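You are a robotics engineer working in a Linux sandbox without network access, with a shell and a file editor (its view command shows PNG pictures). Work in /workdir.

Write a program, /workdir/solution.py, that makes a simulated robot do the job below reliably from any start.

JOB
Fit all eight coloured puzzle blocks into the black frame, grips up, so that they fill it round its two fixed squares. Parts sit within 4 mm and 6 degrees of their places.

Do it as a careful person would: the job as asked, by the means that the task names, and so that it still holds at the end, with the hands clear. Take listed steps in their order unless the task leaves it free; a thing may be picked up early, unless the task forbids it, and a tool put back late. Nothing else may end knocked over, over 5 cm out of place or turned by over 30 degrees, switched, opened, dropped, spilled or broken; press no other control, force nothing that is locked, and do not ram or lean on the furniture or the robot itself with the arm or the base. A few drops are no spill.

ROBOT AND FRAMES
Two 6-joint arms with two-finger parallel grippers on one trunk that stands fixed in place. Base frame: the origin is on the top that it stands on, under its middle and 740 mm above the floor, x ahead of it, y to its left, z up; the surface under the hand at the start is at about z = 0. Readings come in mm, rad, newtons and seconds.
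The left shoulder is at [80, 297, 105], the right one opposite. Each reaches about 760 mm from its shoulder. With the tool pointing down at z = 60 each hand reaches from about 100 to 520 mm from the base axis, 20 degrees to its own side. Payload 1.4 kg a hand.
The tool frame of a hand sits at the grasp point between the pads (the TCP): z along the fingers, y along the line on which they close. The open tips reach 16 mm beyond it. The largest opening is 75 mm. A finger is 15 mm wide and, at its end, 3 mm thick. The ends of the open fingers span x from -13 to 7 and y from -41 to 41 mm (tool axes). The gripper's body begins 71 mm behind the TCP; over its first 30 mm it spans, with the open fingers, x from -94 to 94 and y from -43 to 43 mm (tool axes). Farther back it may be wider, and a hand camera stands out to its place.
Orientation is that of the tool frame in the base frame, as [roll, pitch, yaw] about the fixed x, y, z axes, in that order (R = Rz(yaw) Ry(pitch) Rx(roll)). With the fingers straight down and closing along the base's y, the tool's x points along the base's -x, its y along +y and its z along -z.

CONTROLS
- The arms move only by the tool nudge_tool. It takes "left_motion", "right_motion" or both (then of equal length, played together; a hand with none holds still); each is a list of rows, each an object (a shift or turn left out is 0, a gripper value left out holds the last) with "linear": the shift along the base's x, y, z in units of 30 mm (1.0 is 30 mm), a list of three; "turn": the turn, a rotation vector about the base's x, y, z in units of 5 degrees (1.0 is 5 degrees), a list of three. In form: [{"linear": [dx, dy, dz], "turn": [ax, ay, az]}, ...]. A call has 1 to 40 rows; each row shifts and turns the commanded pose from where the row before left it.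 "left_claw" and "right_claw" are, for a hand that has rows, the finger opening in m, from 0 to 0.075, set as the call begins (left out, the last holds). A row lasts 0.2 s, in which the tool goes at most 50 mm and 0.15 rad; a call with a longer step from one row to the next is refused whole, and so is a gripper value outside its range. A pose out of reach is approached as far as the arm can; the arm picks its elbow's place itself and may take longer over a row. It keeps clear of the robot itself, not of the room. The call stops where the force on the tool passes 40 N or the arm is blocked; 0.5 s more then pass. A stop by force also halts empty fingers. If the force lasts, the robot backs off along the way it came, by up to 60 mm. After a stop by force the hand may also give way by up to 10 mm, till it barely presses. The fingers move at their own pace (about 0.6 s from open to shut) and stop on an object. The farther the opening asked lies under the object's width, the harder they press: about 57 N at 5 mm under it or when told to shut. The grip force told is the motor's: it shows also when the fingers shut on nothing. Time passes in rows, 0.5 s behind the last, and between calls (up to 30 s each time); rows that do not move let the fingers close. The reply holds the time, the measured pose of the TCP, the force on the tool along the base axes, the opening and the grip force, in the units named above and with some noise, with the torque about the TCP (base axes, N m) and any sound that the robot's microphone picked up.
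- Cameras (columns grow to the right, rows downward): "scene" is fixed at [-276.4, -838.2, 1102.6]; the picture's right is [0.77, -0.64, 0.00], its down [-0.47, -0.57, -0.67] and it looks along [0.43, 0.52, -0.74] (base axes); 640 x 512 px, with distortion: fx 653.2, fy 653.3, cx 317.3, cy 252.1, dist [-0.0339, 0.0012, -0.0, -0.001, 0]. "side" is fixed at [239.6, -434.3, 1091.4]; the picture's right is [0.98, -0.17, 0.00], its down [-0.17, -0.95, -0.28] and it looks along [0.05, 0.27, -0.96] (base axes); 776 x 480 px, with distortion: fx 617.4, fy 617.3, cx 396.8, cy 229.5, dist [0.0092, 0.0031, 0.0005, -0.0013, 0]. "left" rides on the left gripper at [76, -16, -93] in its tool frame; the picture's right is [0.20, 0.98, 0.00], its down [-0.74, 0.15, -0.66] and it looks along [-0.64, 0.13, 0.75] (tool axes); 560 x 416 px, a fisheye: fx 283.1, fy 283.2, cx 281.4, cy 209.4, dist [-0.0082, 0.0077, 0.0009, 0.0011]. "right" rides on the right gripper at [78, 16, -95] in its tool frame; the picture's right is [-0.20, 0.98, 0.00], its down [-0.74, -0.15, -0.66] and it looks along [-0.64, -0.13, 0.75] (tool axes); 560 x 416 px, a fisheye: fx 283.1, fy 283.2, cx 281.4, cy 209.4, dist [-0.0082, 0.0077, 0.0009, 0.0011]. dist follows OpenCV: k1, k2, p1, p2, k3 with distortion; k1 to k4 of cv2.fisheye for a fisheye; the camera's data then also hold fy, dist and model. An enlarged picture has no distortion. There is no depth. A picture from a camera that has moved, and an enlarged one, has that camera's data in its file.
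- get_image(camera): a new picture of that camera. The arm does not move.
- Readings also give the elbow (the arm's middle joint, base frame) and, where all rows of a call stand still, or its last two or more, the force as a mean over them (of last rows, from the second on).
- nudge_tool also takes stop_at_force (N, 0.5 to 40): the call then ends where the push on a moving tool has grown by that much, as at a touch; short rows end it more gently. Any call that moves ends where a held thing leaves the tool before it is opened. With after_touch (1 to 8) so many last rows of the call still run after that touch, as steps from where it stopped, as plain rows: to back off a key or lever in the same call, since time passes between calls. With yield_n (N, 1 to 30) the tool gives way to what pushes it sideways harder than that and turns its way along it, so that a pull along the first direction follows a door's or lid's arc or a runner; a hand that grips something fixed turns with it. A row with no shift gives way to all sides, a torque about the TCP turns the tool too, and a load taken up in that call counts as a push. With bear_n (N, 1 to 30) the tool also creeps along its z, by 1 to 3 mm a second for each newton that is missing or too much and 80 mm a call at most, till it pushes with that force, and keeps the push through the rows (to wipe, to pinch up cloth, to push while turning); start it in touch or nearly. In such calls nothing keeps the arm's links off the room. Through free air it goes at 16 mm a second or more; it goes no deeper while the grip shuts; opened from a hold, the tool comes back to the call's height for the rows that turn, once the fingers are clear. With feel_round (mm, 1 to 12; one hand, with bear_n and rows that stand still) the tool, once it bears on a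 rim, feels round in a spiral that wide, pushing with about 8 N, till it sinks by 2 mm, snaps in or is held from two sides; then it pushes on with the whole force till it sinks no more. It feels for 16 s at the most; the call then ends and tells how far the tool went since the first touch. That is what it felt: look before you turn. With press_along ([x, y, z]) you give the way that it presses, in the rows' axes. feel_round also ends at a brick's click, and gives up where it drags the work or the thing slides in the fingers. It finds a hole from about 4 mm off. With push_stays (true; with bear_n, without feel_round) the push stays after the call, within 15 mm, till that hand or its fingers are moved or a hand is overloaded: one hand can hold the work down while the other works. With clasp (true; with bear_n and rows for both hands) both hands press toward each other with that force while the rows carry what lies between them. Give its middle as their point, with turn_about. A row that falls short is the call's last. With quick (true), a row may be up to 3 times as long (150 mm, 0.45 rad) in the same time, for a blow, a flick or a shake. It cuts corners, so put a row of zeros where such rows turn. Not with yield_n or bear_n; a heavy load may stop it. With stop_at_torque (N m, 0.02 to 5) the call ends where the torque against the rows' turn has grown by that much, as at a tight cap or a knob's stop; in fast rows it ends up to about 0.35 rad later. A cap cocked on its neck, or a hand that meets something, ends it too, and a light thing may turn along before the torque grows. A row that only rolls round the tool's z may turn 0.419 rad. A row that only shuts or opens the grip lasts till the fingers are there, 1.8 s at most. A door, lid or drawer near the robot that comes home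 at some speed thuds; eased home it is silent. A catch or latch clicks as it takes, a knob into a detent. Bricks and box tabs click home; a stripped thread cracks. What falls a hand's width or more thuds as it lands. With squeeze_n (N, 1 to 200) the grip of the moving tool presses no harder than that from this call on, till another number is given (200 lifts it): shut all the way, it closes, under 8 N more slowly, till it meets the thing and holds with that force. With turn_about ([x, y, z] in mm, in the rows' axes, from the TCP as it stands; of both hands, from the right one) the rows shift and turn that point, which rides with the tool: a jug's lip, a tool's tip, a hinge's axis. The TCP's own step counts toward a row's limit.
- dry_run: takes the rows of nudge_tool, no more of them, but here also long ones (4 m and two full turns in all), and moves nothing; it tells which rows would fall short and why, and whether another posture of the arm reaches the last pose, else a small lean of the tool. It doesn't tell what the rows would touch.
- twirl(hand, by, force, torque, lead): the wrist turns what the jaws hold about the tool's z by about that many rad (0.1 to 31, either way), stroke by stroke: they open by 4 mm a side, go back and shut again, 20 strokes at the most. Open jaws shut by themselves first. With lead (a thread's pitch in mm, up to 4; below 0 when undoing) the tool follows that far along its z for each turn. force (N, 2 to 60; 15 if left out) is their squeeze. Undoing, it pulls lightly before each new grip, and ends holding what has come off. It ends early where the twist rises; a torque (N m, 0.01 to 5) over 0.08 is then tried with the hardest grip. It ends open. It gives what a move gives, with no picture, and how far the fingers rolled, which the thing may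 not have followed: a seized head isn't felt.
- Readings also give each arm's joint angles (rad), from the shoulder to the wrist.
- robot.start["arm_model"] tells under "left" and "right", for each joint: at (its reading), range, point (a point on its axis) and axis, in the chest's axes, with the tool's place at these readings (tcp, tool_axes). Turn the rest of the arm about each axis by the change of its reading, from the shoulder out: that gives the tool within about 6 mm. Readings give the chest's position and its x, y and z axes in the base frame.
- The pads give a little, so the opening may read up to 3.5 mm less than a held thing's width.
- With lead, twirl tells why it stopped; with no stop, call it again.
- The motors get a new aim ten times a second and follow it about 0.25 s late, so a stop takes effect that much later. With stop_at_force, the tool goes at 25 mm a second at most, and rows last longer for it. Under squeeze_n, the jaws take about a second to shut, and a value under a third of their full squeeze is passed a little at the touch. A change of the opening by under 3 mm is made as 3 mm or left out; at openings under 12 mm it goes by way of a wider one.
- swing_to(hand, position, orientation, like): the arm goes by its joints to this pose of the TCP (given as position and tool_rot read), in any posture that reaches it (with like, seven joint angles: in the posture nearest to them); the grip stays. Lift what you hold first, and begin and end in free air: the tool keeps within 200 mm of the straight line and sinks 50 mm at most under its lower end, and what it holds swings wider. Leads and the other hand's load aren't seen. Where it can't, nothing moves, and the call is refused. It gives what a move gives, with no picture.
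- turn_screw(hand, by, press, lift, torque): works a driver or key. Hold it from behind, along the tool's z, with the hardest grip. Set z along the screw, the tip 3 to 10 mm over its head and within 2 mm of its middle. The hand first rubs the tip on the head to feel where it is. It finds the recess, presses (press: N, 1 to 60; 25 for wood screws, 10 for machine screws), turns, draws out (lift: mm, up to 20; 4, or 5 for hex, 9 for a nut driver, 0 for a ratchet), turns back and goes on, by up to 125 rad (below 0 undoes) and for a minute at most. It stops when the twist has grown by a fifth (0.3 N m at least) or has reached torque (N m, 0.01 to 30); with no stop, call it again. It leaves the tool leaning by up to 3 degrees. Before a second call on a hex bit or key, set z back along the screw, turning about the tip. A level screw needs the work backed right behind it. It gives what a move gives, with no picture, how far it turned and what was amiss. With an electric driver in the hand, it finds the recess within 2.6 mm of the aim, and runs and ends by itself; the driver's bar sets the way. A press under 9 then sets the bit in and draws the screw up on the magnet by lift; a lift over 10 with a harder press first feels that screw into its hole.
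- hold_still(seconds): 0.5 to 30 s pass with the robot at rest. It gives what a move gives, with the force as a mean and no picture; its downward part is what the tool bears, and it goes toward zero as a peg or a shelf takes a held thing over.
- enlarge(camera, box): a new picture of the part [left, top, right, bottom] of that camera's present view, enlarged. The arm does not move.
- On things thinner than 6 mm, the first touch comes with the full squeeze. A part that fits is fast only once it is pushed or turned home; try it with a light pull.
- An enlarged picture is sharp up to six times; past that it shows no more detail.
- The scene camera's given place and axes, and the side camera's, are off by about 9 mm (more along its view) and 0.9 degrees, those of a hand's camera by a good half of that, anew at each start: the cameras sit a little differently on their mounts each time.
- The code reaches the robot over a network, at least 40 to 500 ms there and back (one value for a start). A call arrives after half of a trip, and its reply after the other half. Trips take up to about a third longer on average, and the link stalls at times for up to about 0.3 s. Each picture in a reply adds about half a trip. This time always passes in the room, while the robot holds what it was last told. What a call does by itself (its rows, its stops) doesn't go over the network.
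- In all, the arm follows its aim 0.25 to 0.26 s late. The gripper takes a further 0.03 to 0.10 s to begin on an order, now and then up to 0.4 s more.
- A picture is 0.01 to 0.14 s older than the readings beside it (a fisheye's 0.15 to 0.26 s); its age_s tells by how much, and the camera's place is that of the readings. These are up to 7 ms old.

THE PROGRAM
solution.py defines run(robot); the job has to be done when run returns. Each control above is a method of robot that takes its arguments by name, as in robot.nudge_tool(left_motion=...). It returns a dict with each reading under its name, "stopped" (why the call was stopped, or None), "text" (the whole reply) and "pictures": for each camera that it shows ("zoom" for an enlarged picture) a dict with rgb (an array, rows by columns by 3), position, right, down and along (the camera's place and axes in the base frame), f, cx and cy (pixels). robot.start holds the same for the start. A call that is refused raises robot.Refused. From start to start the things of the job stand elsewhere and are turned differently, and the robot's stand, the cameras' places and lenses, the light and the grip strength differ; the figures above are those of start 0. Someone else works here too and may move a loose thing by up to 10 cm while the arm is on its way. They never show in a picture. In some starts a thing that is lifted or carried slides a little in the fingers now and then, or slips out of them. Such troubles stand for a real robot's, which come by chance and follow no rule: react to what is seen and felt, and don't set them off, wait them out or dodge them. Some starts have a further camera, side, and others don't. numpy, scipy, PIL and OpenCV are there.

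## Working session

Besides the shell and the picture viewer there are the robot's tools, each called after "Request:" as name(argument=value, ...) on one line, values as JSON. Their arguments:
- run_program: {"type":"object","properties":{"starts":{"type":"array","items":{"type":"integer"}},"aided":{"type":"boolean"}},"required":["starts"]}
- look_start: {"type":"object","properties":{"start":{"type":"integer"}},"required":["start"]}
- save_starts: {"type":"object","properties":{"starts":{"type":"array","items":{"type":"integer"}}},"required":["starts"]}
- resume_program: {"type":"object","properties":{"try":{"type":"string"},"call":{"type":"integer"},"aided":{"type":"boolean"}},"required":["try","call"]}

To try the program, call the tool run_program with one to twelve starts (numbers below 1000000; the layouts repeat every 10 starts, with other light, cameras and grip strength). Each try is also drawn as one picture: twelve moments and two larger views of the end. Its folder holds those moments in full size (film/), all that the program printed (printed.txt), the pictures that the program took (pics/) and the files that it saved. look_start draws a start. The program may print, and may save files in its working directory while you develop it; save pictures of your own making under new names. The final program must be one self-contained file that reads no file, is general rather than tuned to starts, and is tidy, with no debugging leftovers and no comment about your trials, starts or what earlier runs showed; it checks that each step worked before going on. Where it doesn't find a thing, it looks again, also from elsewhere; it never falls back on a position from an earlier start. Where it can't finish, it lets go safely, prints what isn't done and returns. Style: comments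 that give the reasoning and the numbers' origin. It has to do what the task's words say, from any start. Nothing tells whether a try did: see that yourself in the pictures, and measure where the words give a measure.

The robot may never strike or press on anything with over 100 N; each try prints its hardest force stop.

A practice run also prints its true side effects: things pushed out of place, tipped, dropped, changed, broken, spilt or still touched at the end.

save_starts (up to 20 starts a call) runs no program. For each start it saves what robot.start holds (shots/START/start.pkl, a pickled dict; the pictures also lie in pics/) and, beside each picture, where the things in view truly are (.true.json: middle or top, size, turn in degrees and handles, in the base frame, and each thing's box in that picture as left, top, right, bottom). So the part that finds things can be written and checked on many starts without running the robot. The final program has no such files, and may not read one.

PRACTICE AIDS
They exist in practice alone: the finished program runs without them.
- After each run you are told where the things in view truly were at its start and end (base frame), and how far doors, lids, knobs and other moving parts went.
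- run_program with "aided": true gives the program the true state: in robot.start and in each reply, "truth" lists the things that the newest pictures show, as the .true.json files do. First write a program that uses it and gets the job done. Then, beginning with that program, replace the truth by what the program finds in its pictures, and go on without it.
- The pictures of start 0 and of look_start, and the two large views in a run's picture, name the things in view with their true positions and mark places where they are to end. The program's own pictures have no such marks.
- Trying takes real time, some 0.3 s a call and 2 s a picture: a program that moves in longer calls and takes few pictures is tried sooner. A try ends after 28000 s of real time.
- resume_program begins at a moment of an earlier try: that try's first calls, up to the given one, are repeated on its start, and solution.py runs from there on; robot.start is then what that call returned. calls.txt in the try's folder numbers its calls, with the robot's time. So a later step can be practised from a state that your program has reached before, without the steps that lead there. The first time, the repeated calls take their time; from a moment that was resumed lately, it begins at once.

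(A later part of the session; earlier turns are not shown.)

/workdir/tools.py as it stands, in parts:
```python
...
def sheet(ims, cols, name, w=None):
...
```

View /workdir/view/a.png

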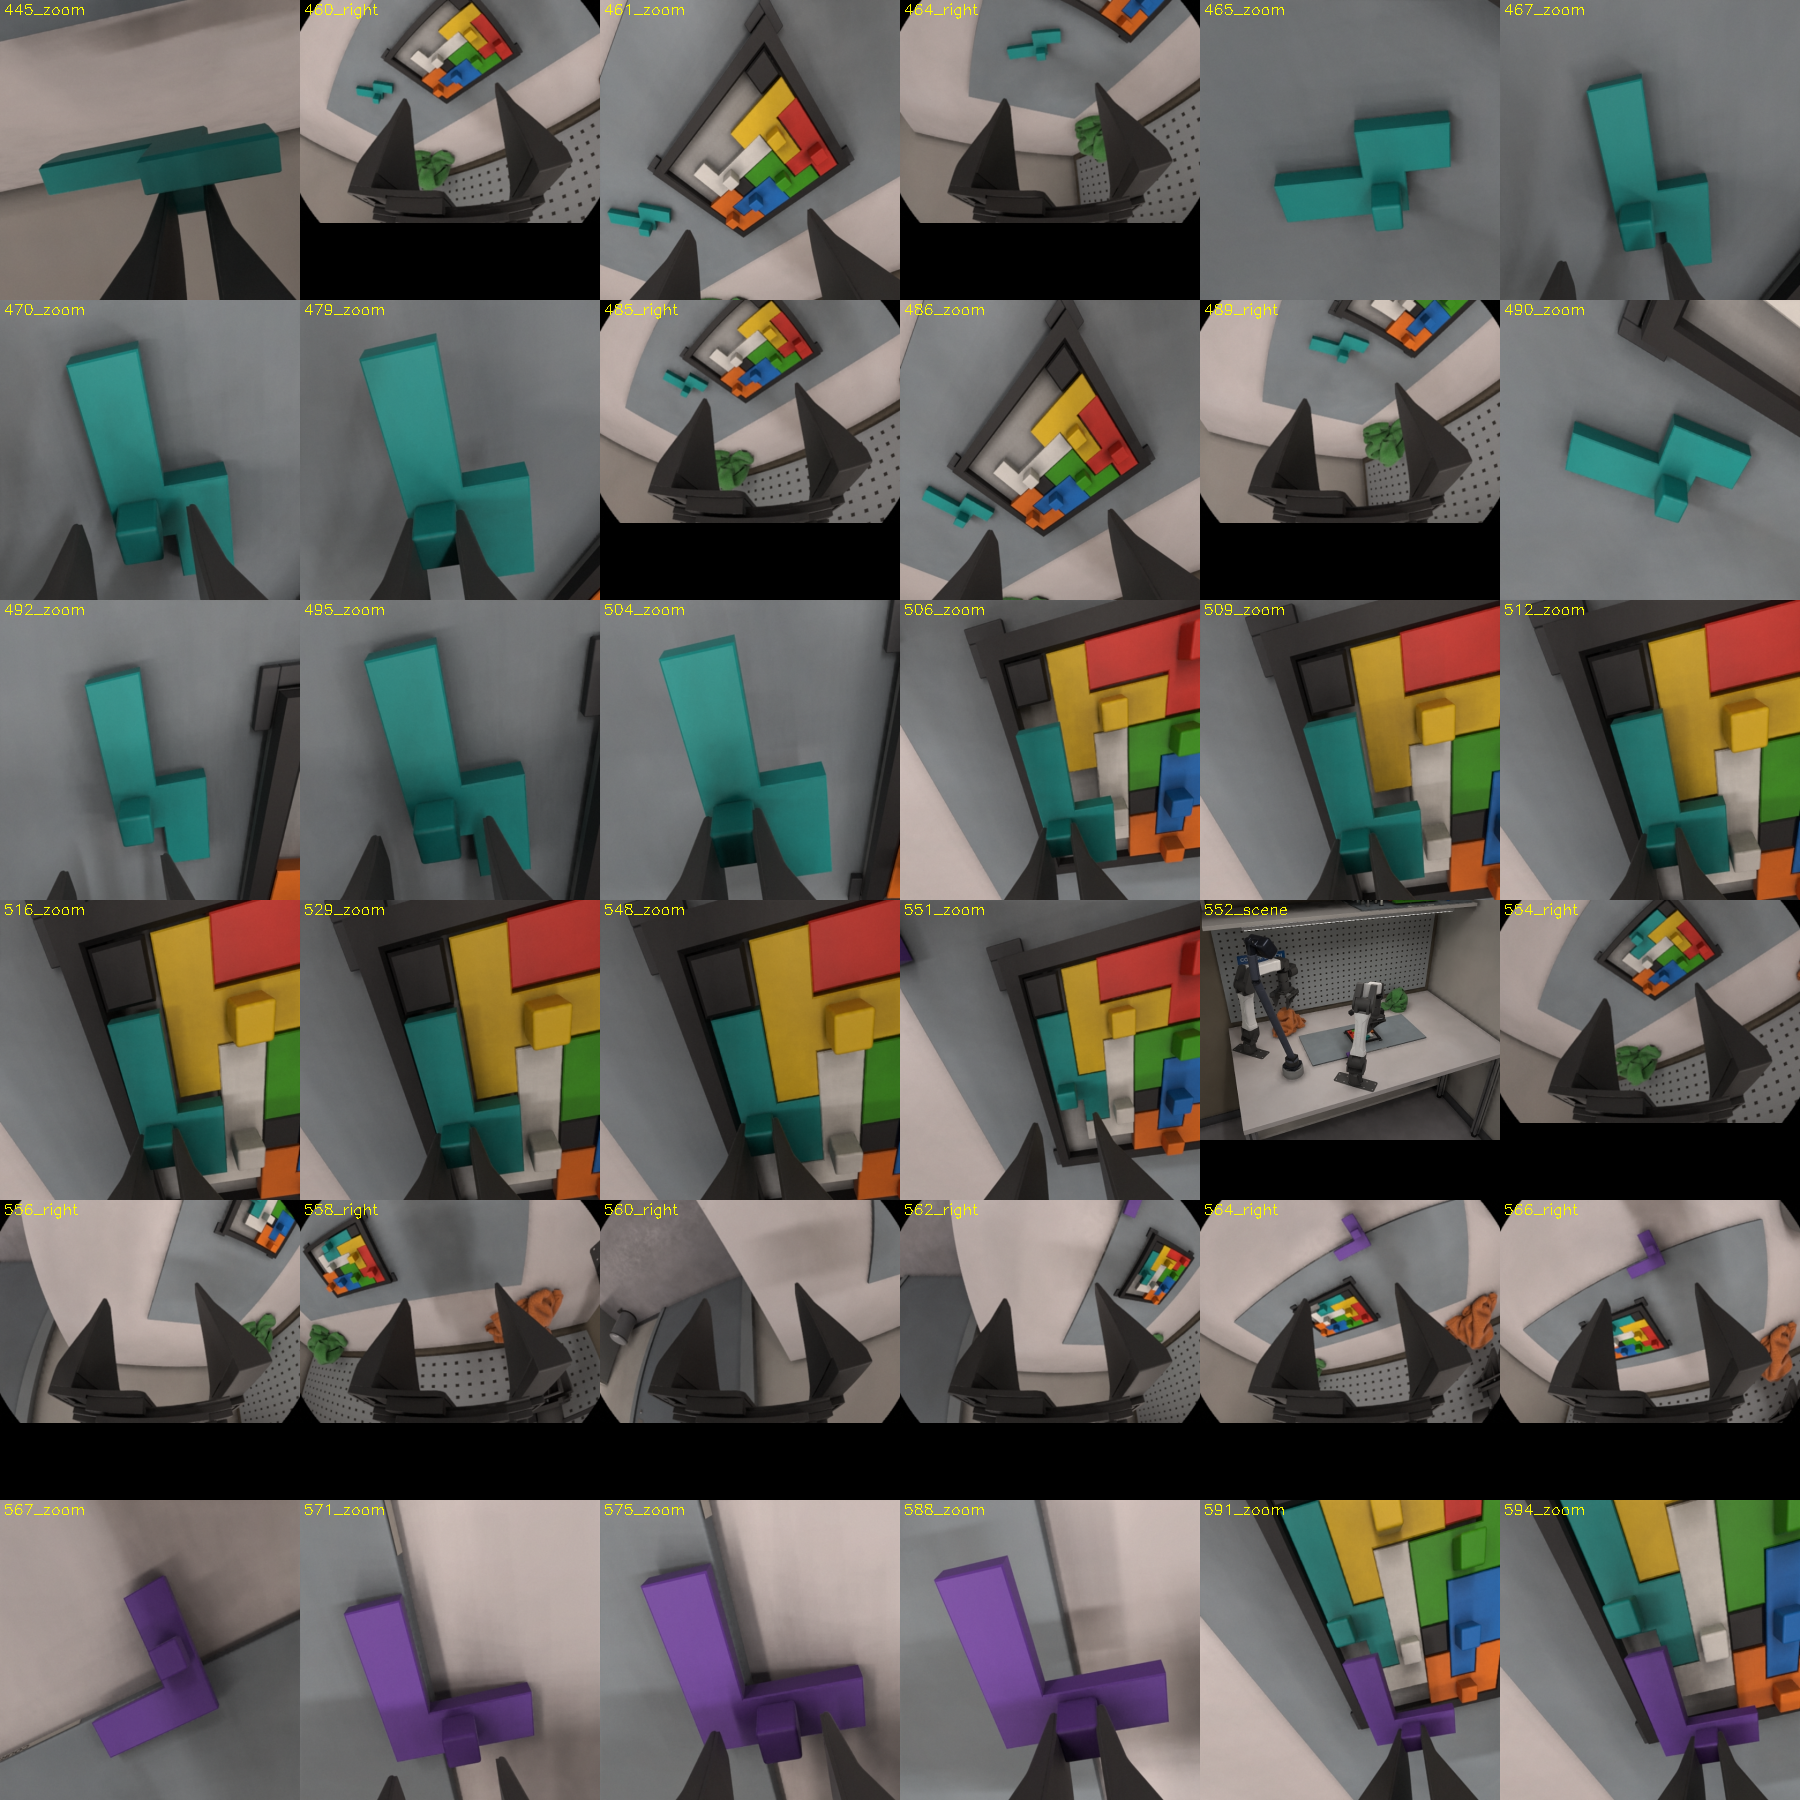

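View /workdir/view/b.png

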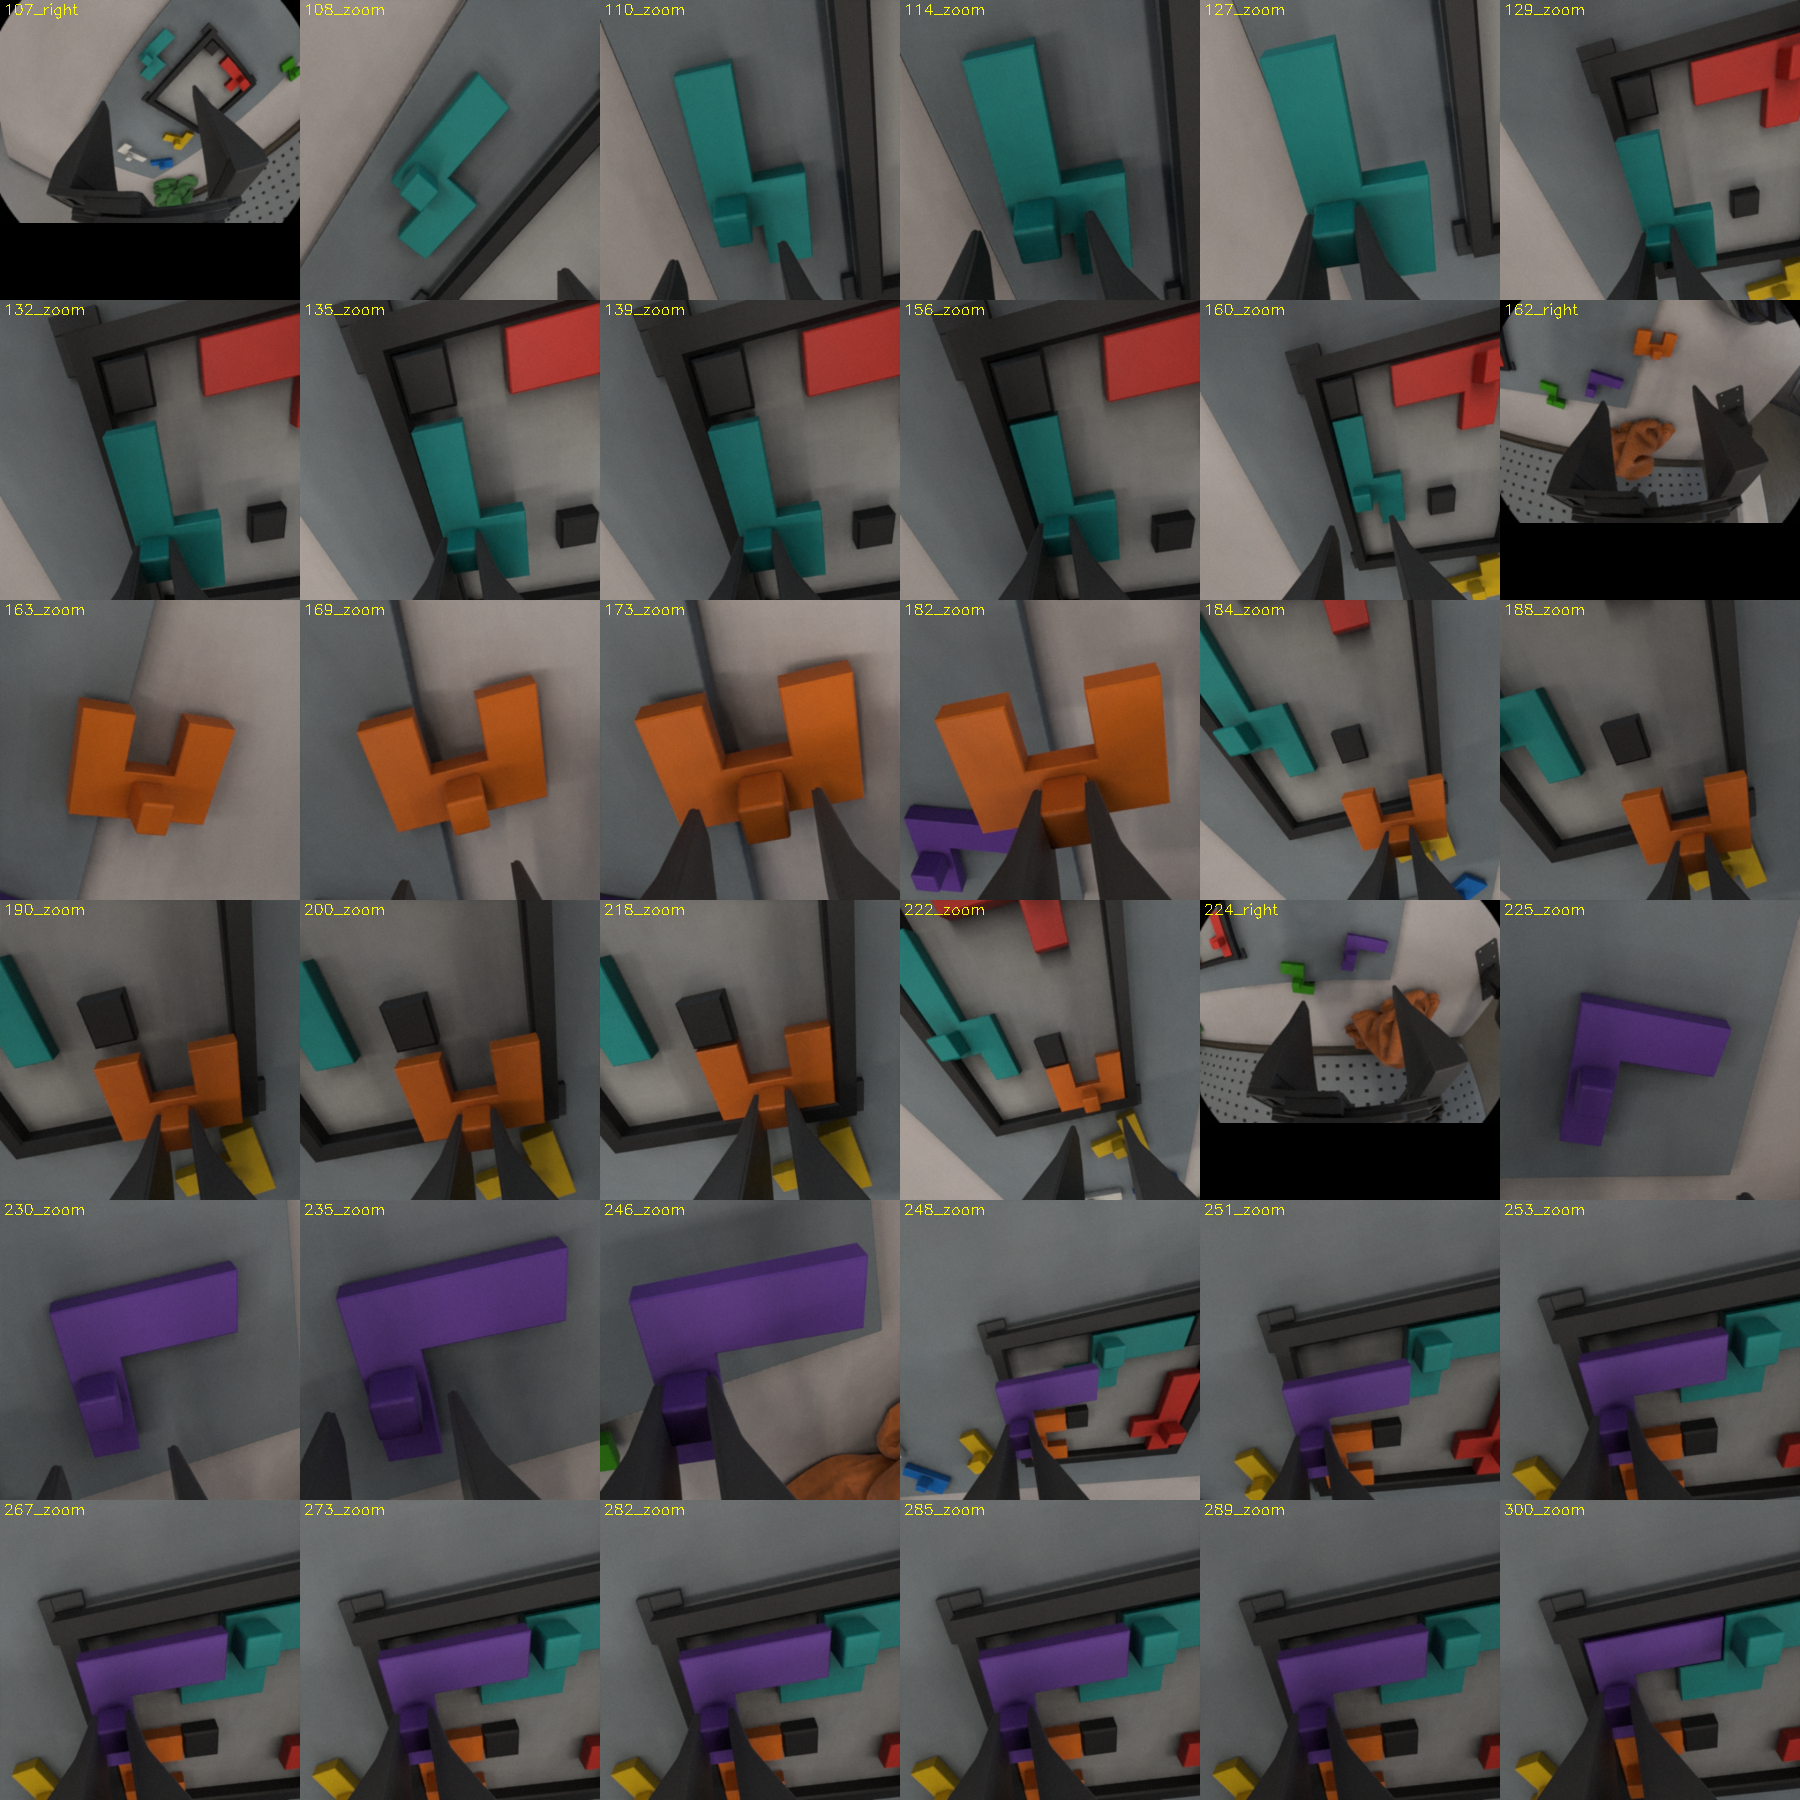

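```bash
cd /workdir && python3 - <<'E'
import cv2,glob,tools,os
fs=sorted(glob.glob('runs/049_start309/pics/*.png'),key=lambda f:int(os.path.basename(f).split('_')[0]))[66:84]; ims=[]
for f in fs:
    im=cv2.imread(f)[...,::-1]; s=260/max(im.shape[:2]); im=cv2.resize(im,None,fx=s,fy=s,interpolation=cv2.INTER_AREA).copy()
    cv2.putText(im,os.path.basename(f)[:-4],(3,14),0,.5,(255,255,0),1); ims.append(im)
tools.sheet(ims,6,'view/b.png')
E
sed -n 300,345p runs/049_start309/calls.txt | tr '\n' ';'; cmp solution.py final_v3.py && echo same
```

```text
300 640.0 s swing_to;301 643.1 s nudge_tool;302 643.5 s enlarge;303 646.2 s nudge_tool;304 648.5 s nudge_tool;305 650.6 s nudge_tool;306 652.6 s nudge_tool;307 654.7 s nudge_tool;308 656.9 s nudge_tool;309 659.0 s nudge_tool;310 661.1 s nudge_tool;311 663.2 s nudge_tool;312 665.3 s nudge_tool;313 667.4 s nudge_tool;314 669.5 s nudge_tool;315 671.4 s nudge_tool;316 675.0 s nudge_tool;317 675.4 s enlarge;318 685.0 s nudge_tool;319 687.6 s nudge_tool;320 688.0 s enlarge;321 689.9 s swing_to;322 692.7 s nudge_tool;323 693.1 s enlarge;324 696.8 s nudge_tool;325 697.1 s enlarge;326 700.0 s nudge_tool;327 702.1 s nudge_tool;328 704.2 s nudge_tool;329 706.3 s nudge_tool;330 706.6 s enlarge;331 709.5 s nudge_tool;332 710.0 s enlarge;333 713.0 s nudge_tool;334 715.2 s nudge_tool;335 717.3 s nudge_tool;336 719.4 s nudge_tool;337 721.6 s nudge_tool;338 722.0 s enlarge;339 725.2 s nudge_tool;340 727.3 s nudge_tool;341 729.7 s nudge_tool;342 732.0 s nudge_tool;343 734.4 s nudge_tool;344 736.4 s nudge_tool;345 738.6 s nudge_tool;same
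```

View /workdir/view/b.png

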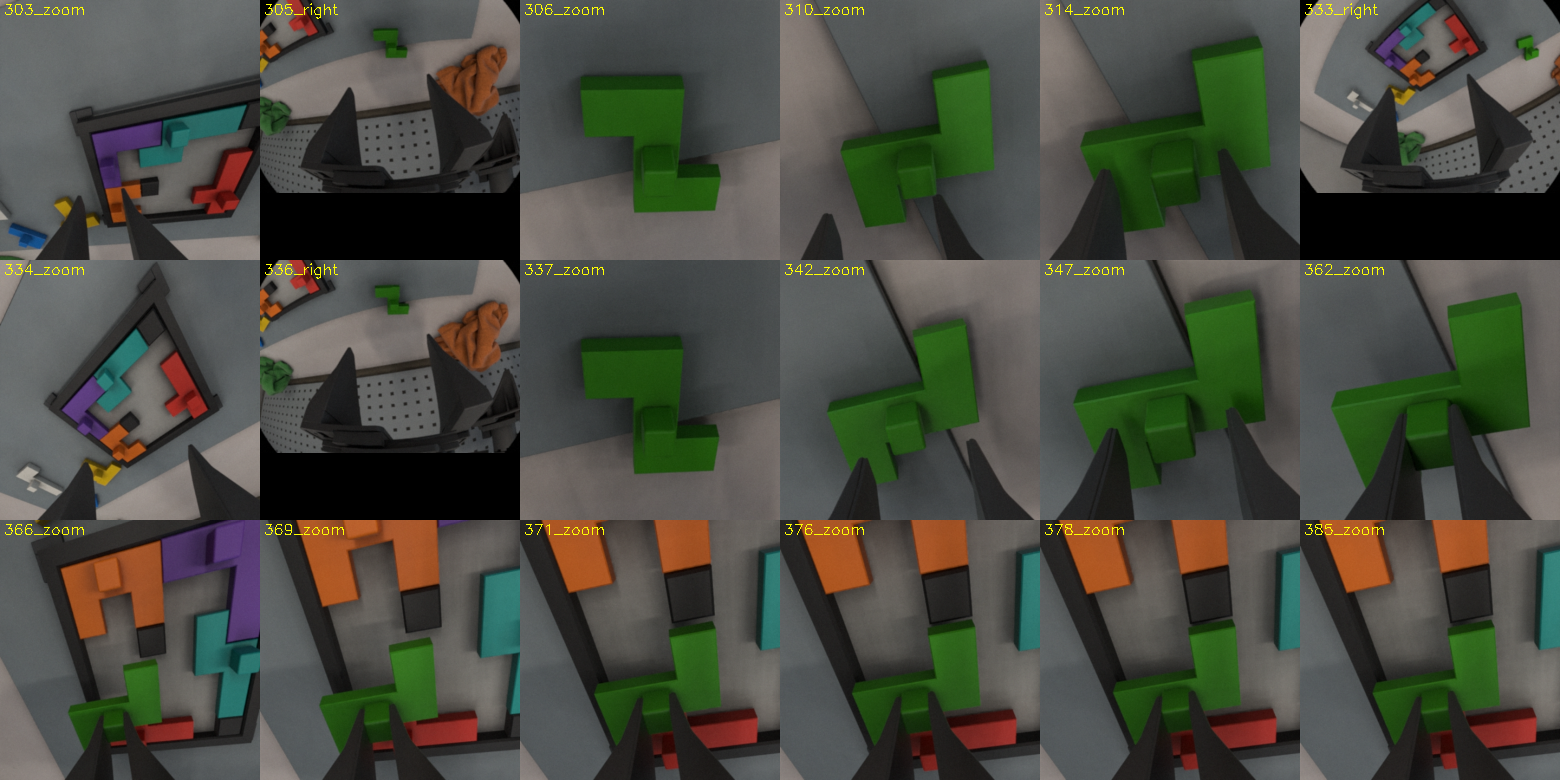

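```bash
cd /workdir && md5sum solution.py final_v3.py && python3 -m py_compile solution.py && wc -l solution.py && grep -nE "open\(|pickle|imwrite|imread|truth|np\.load|np\.save" solution.py | head; ls -d /workdir/*049* /workdir/*/*049* 2>/dev/null | head -20
```

```text
6fc9312e0b02f62bbd2011a109ce307d  solution.py
6fc9312e0b02f62bbd2011a109ce307d  final_v3.py
1579 solution.py
/workdir/runs/049_start300
/workdir/runs/049_start301
/workdir/runs/049_start302
/workdir/runs/049_start303
/workdir/runs/049_start304
/workdir/runs/049_start305
/workdir/runs/049_start306
/workdir/runs/049_start307
/workdir/runs/049_start308
/workdir/runs/049_start309
/workdir/runs/049_start310
/workdir/runs/049_start315
```

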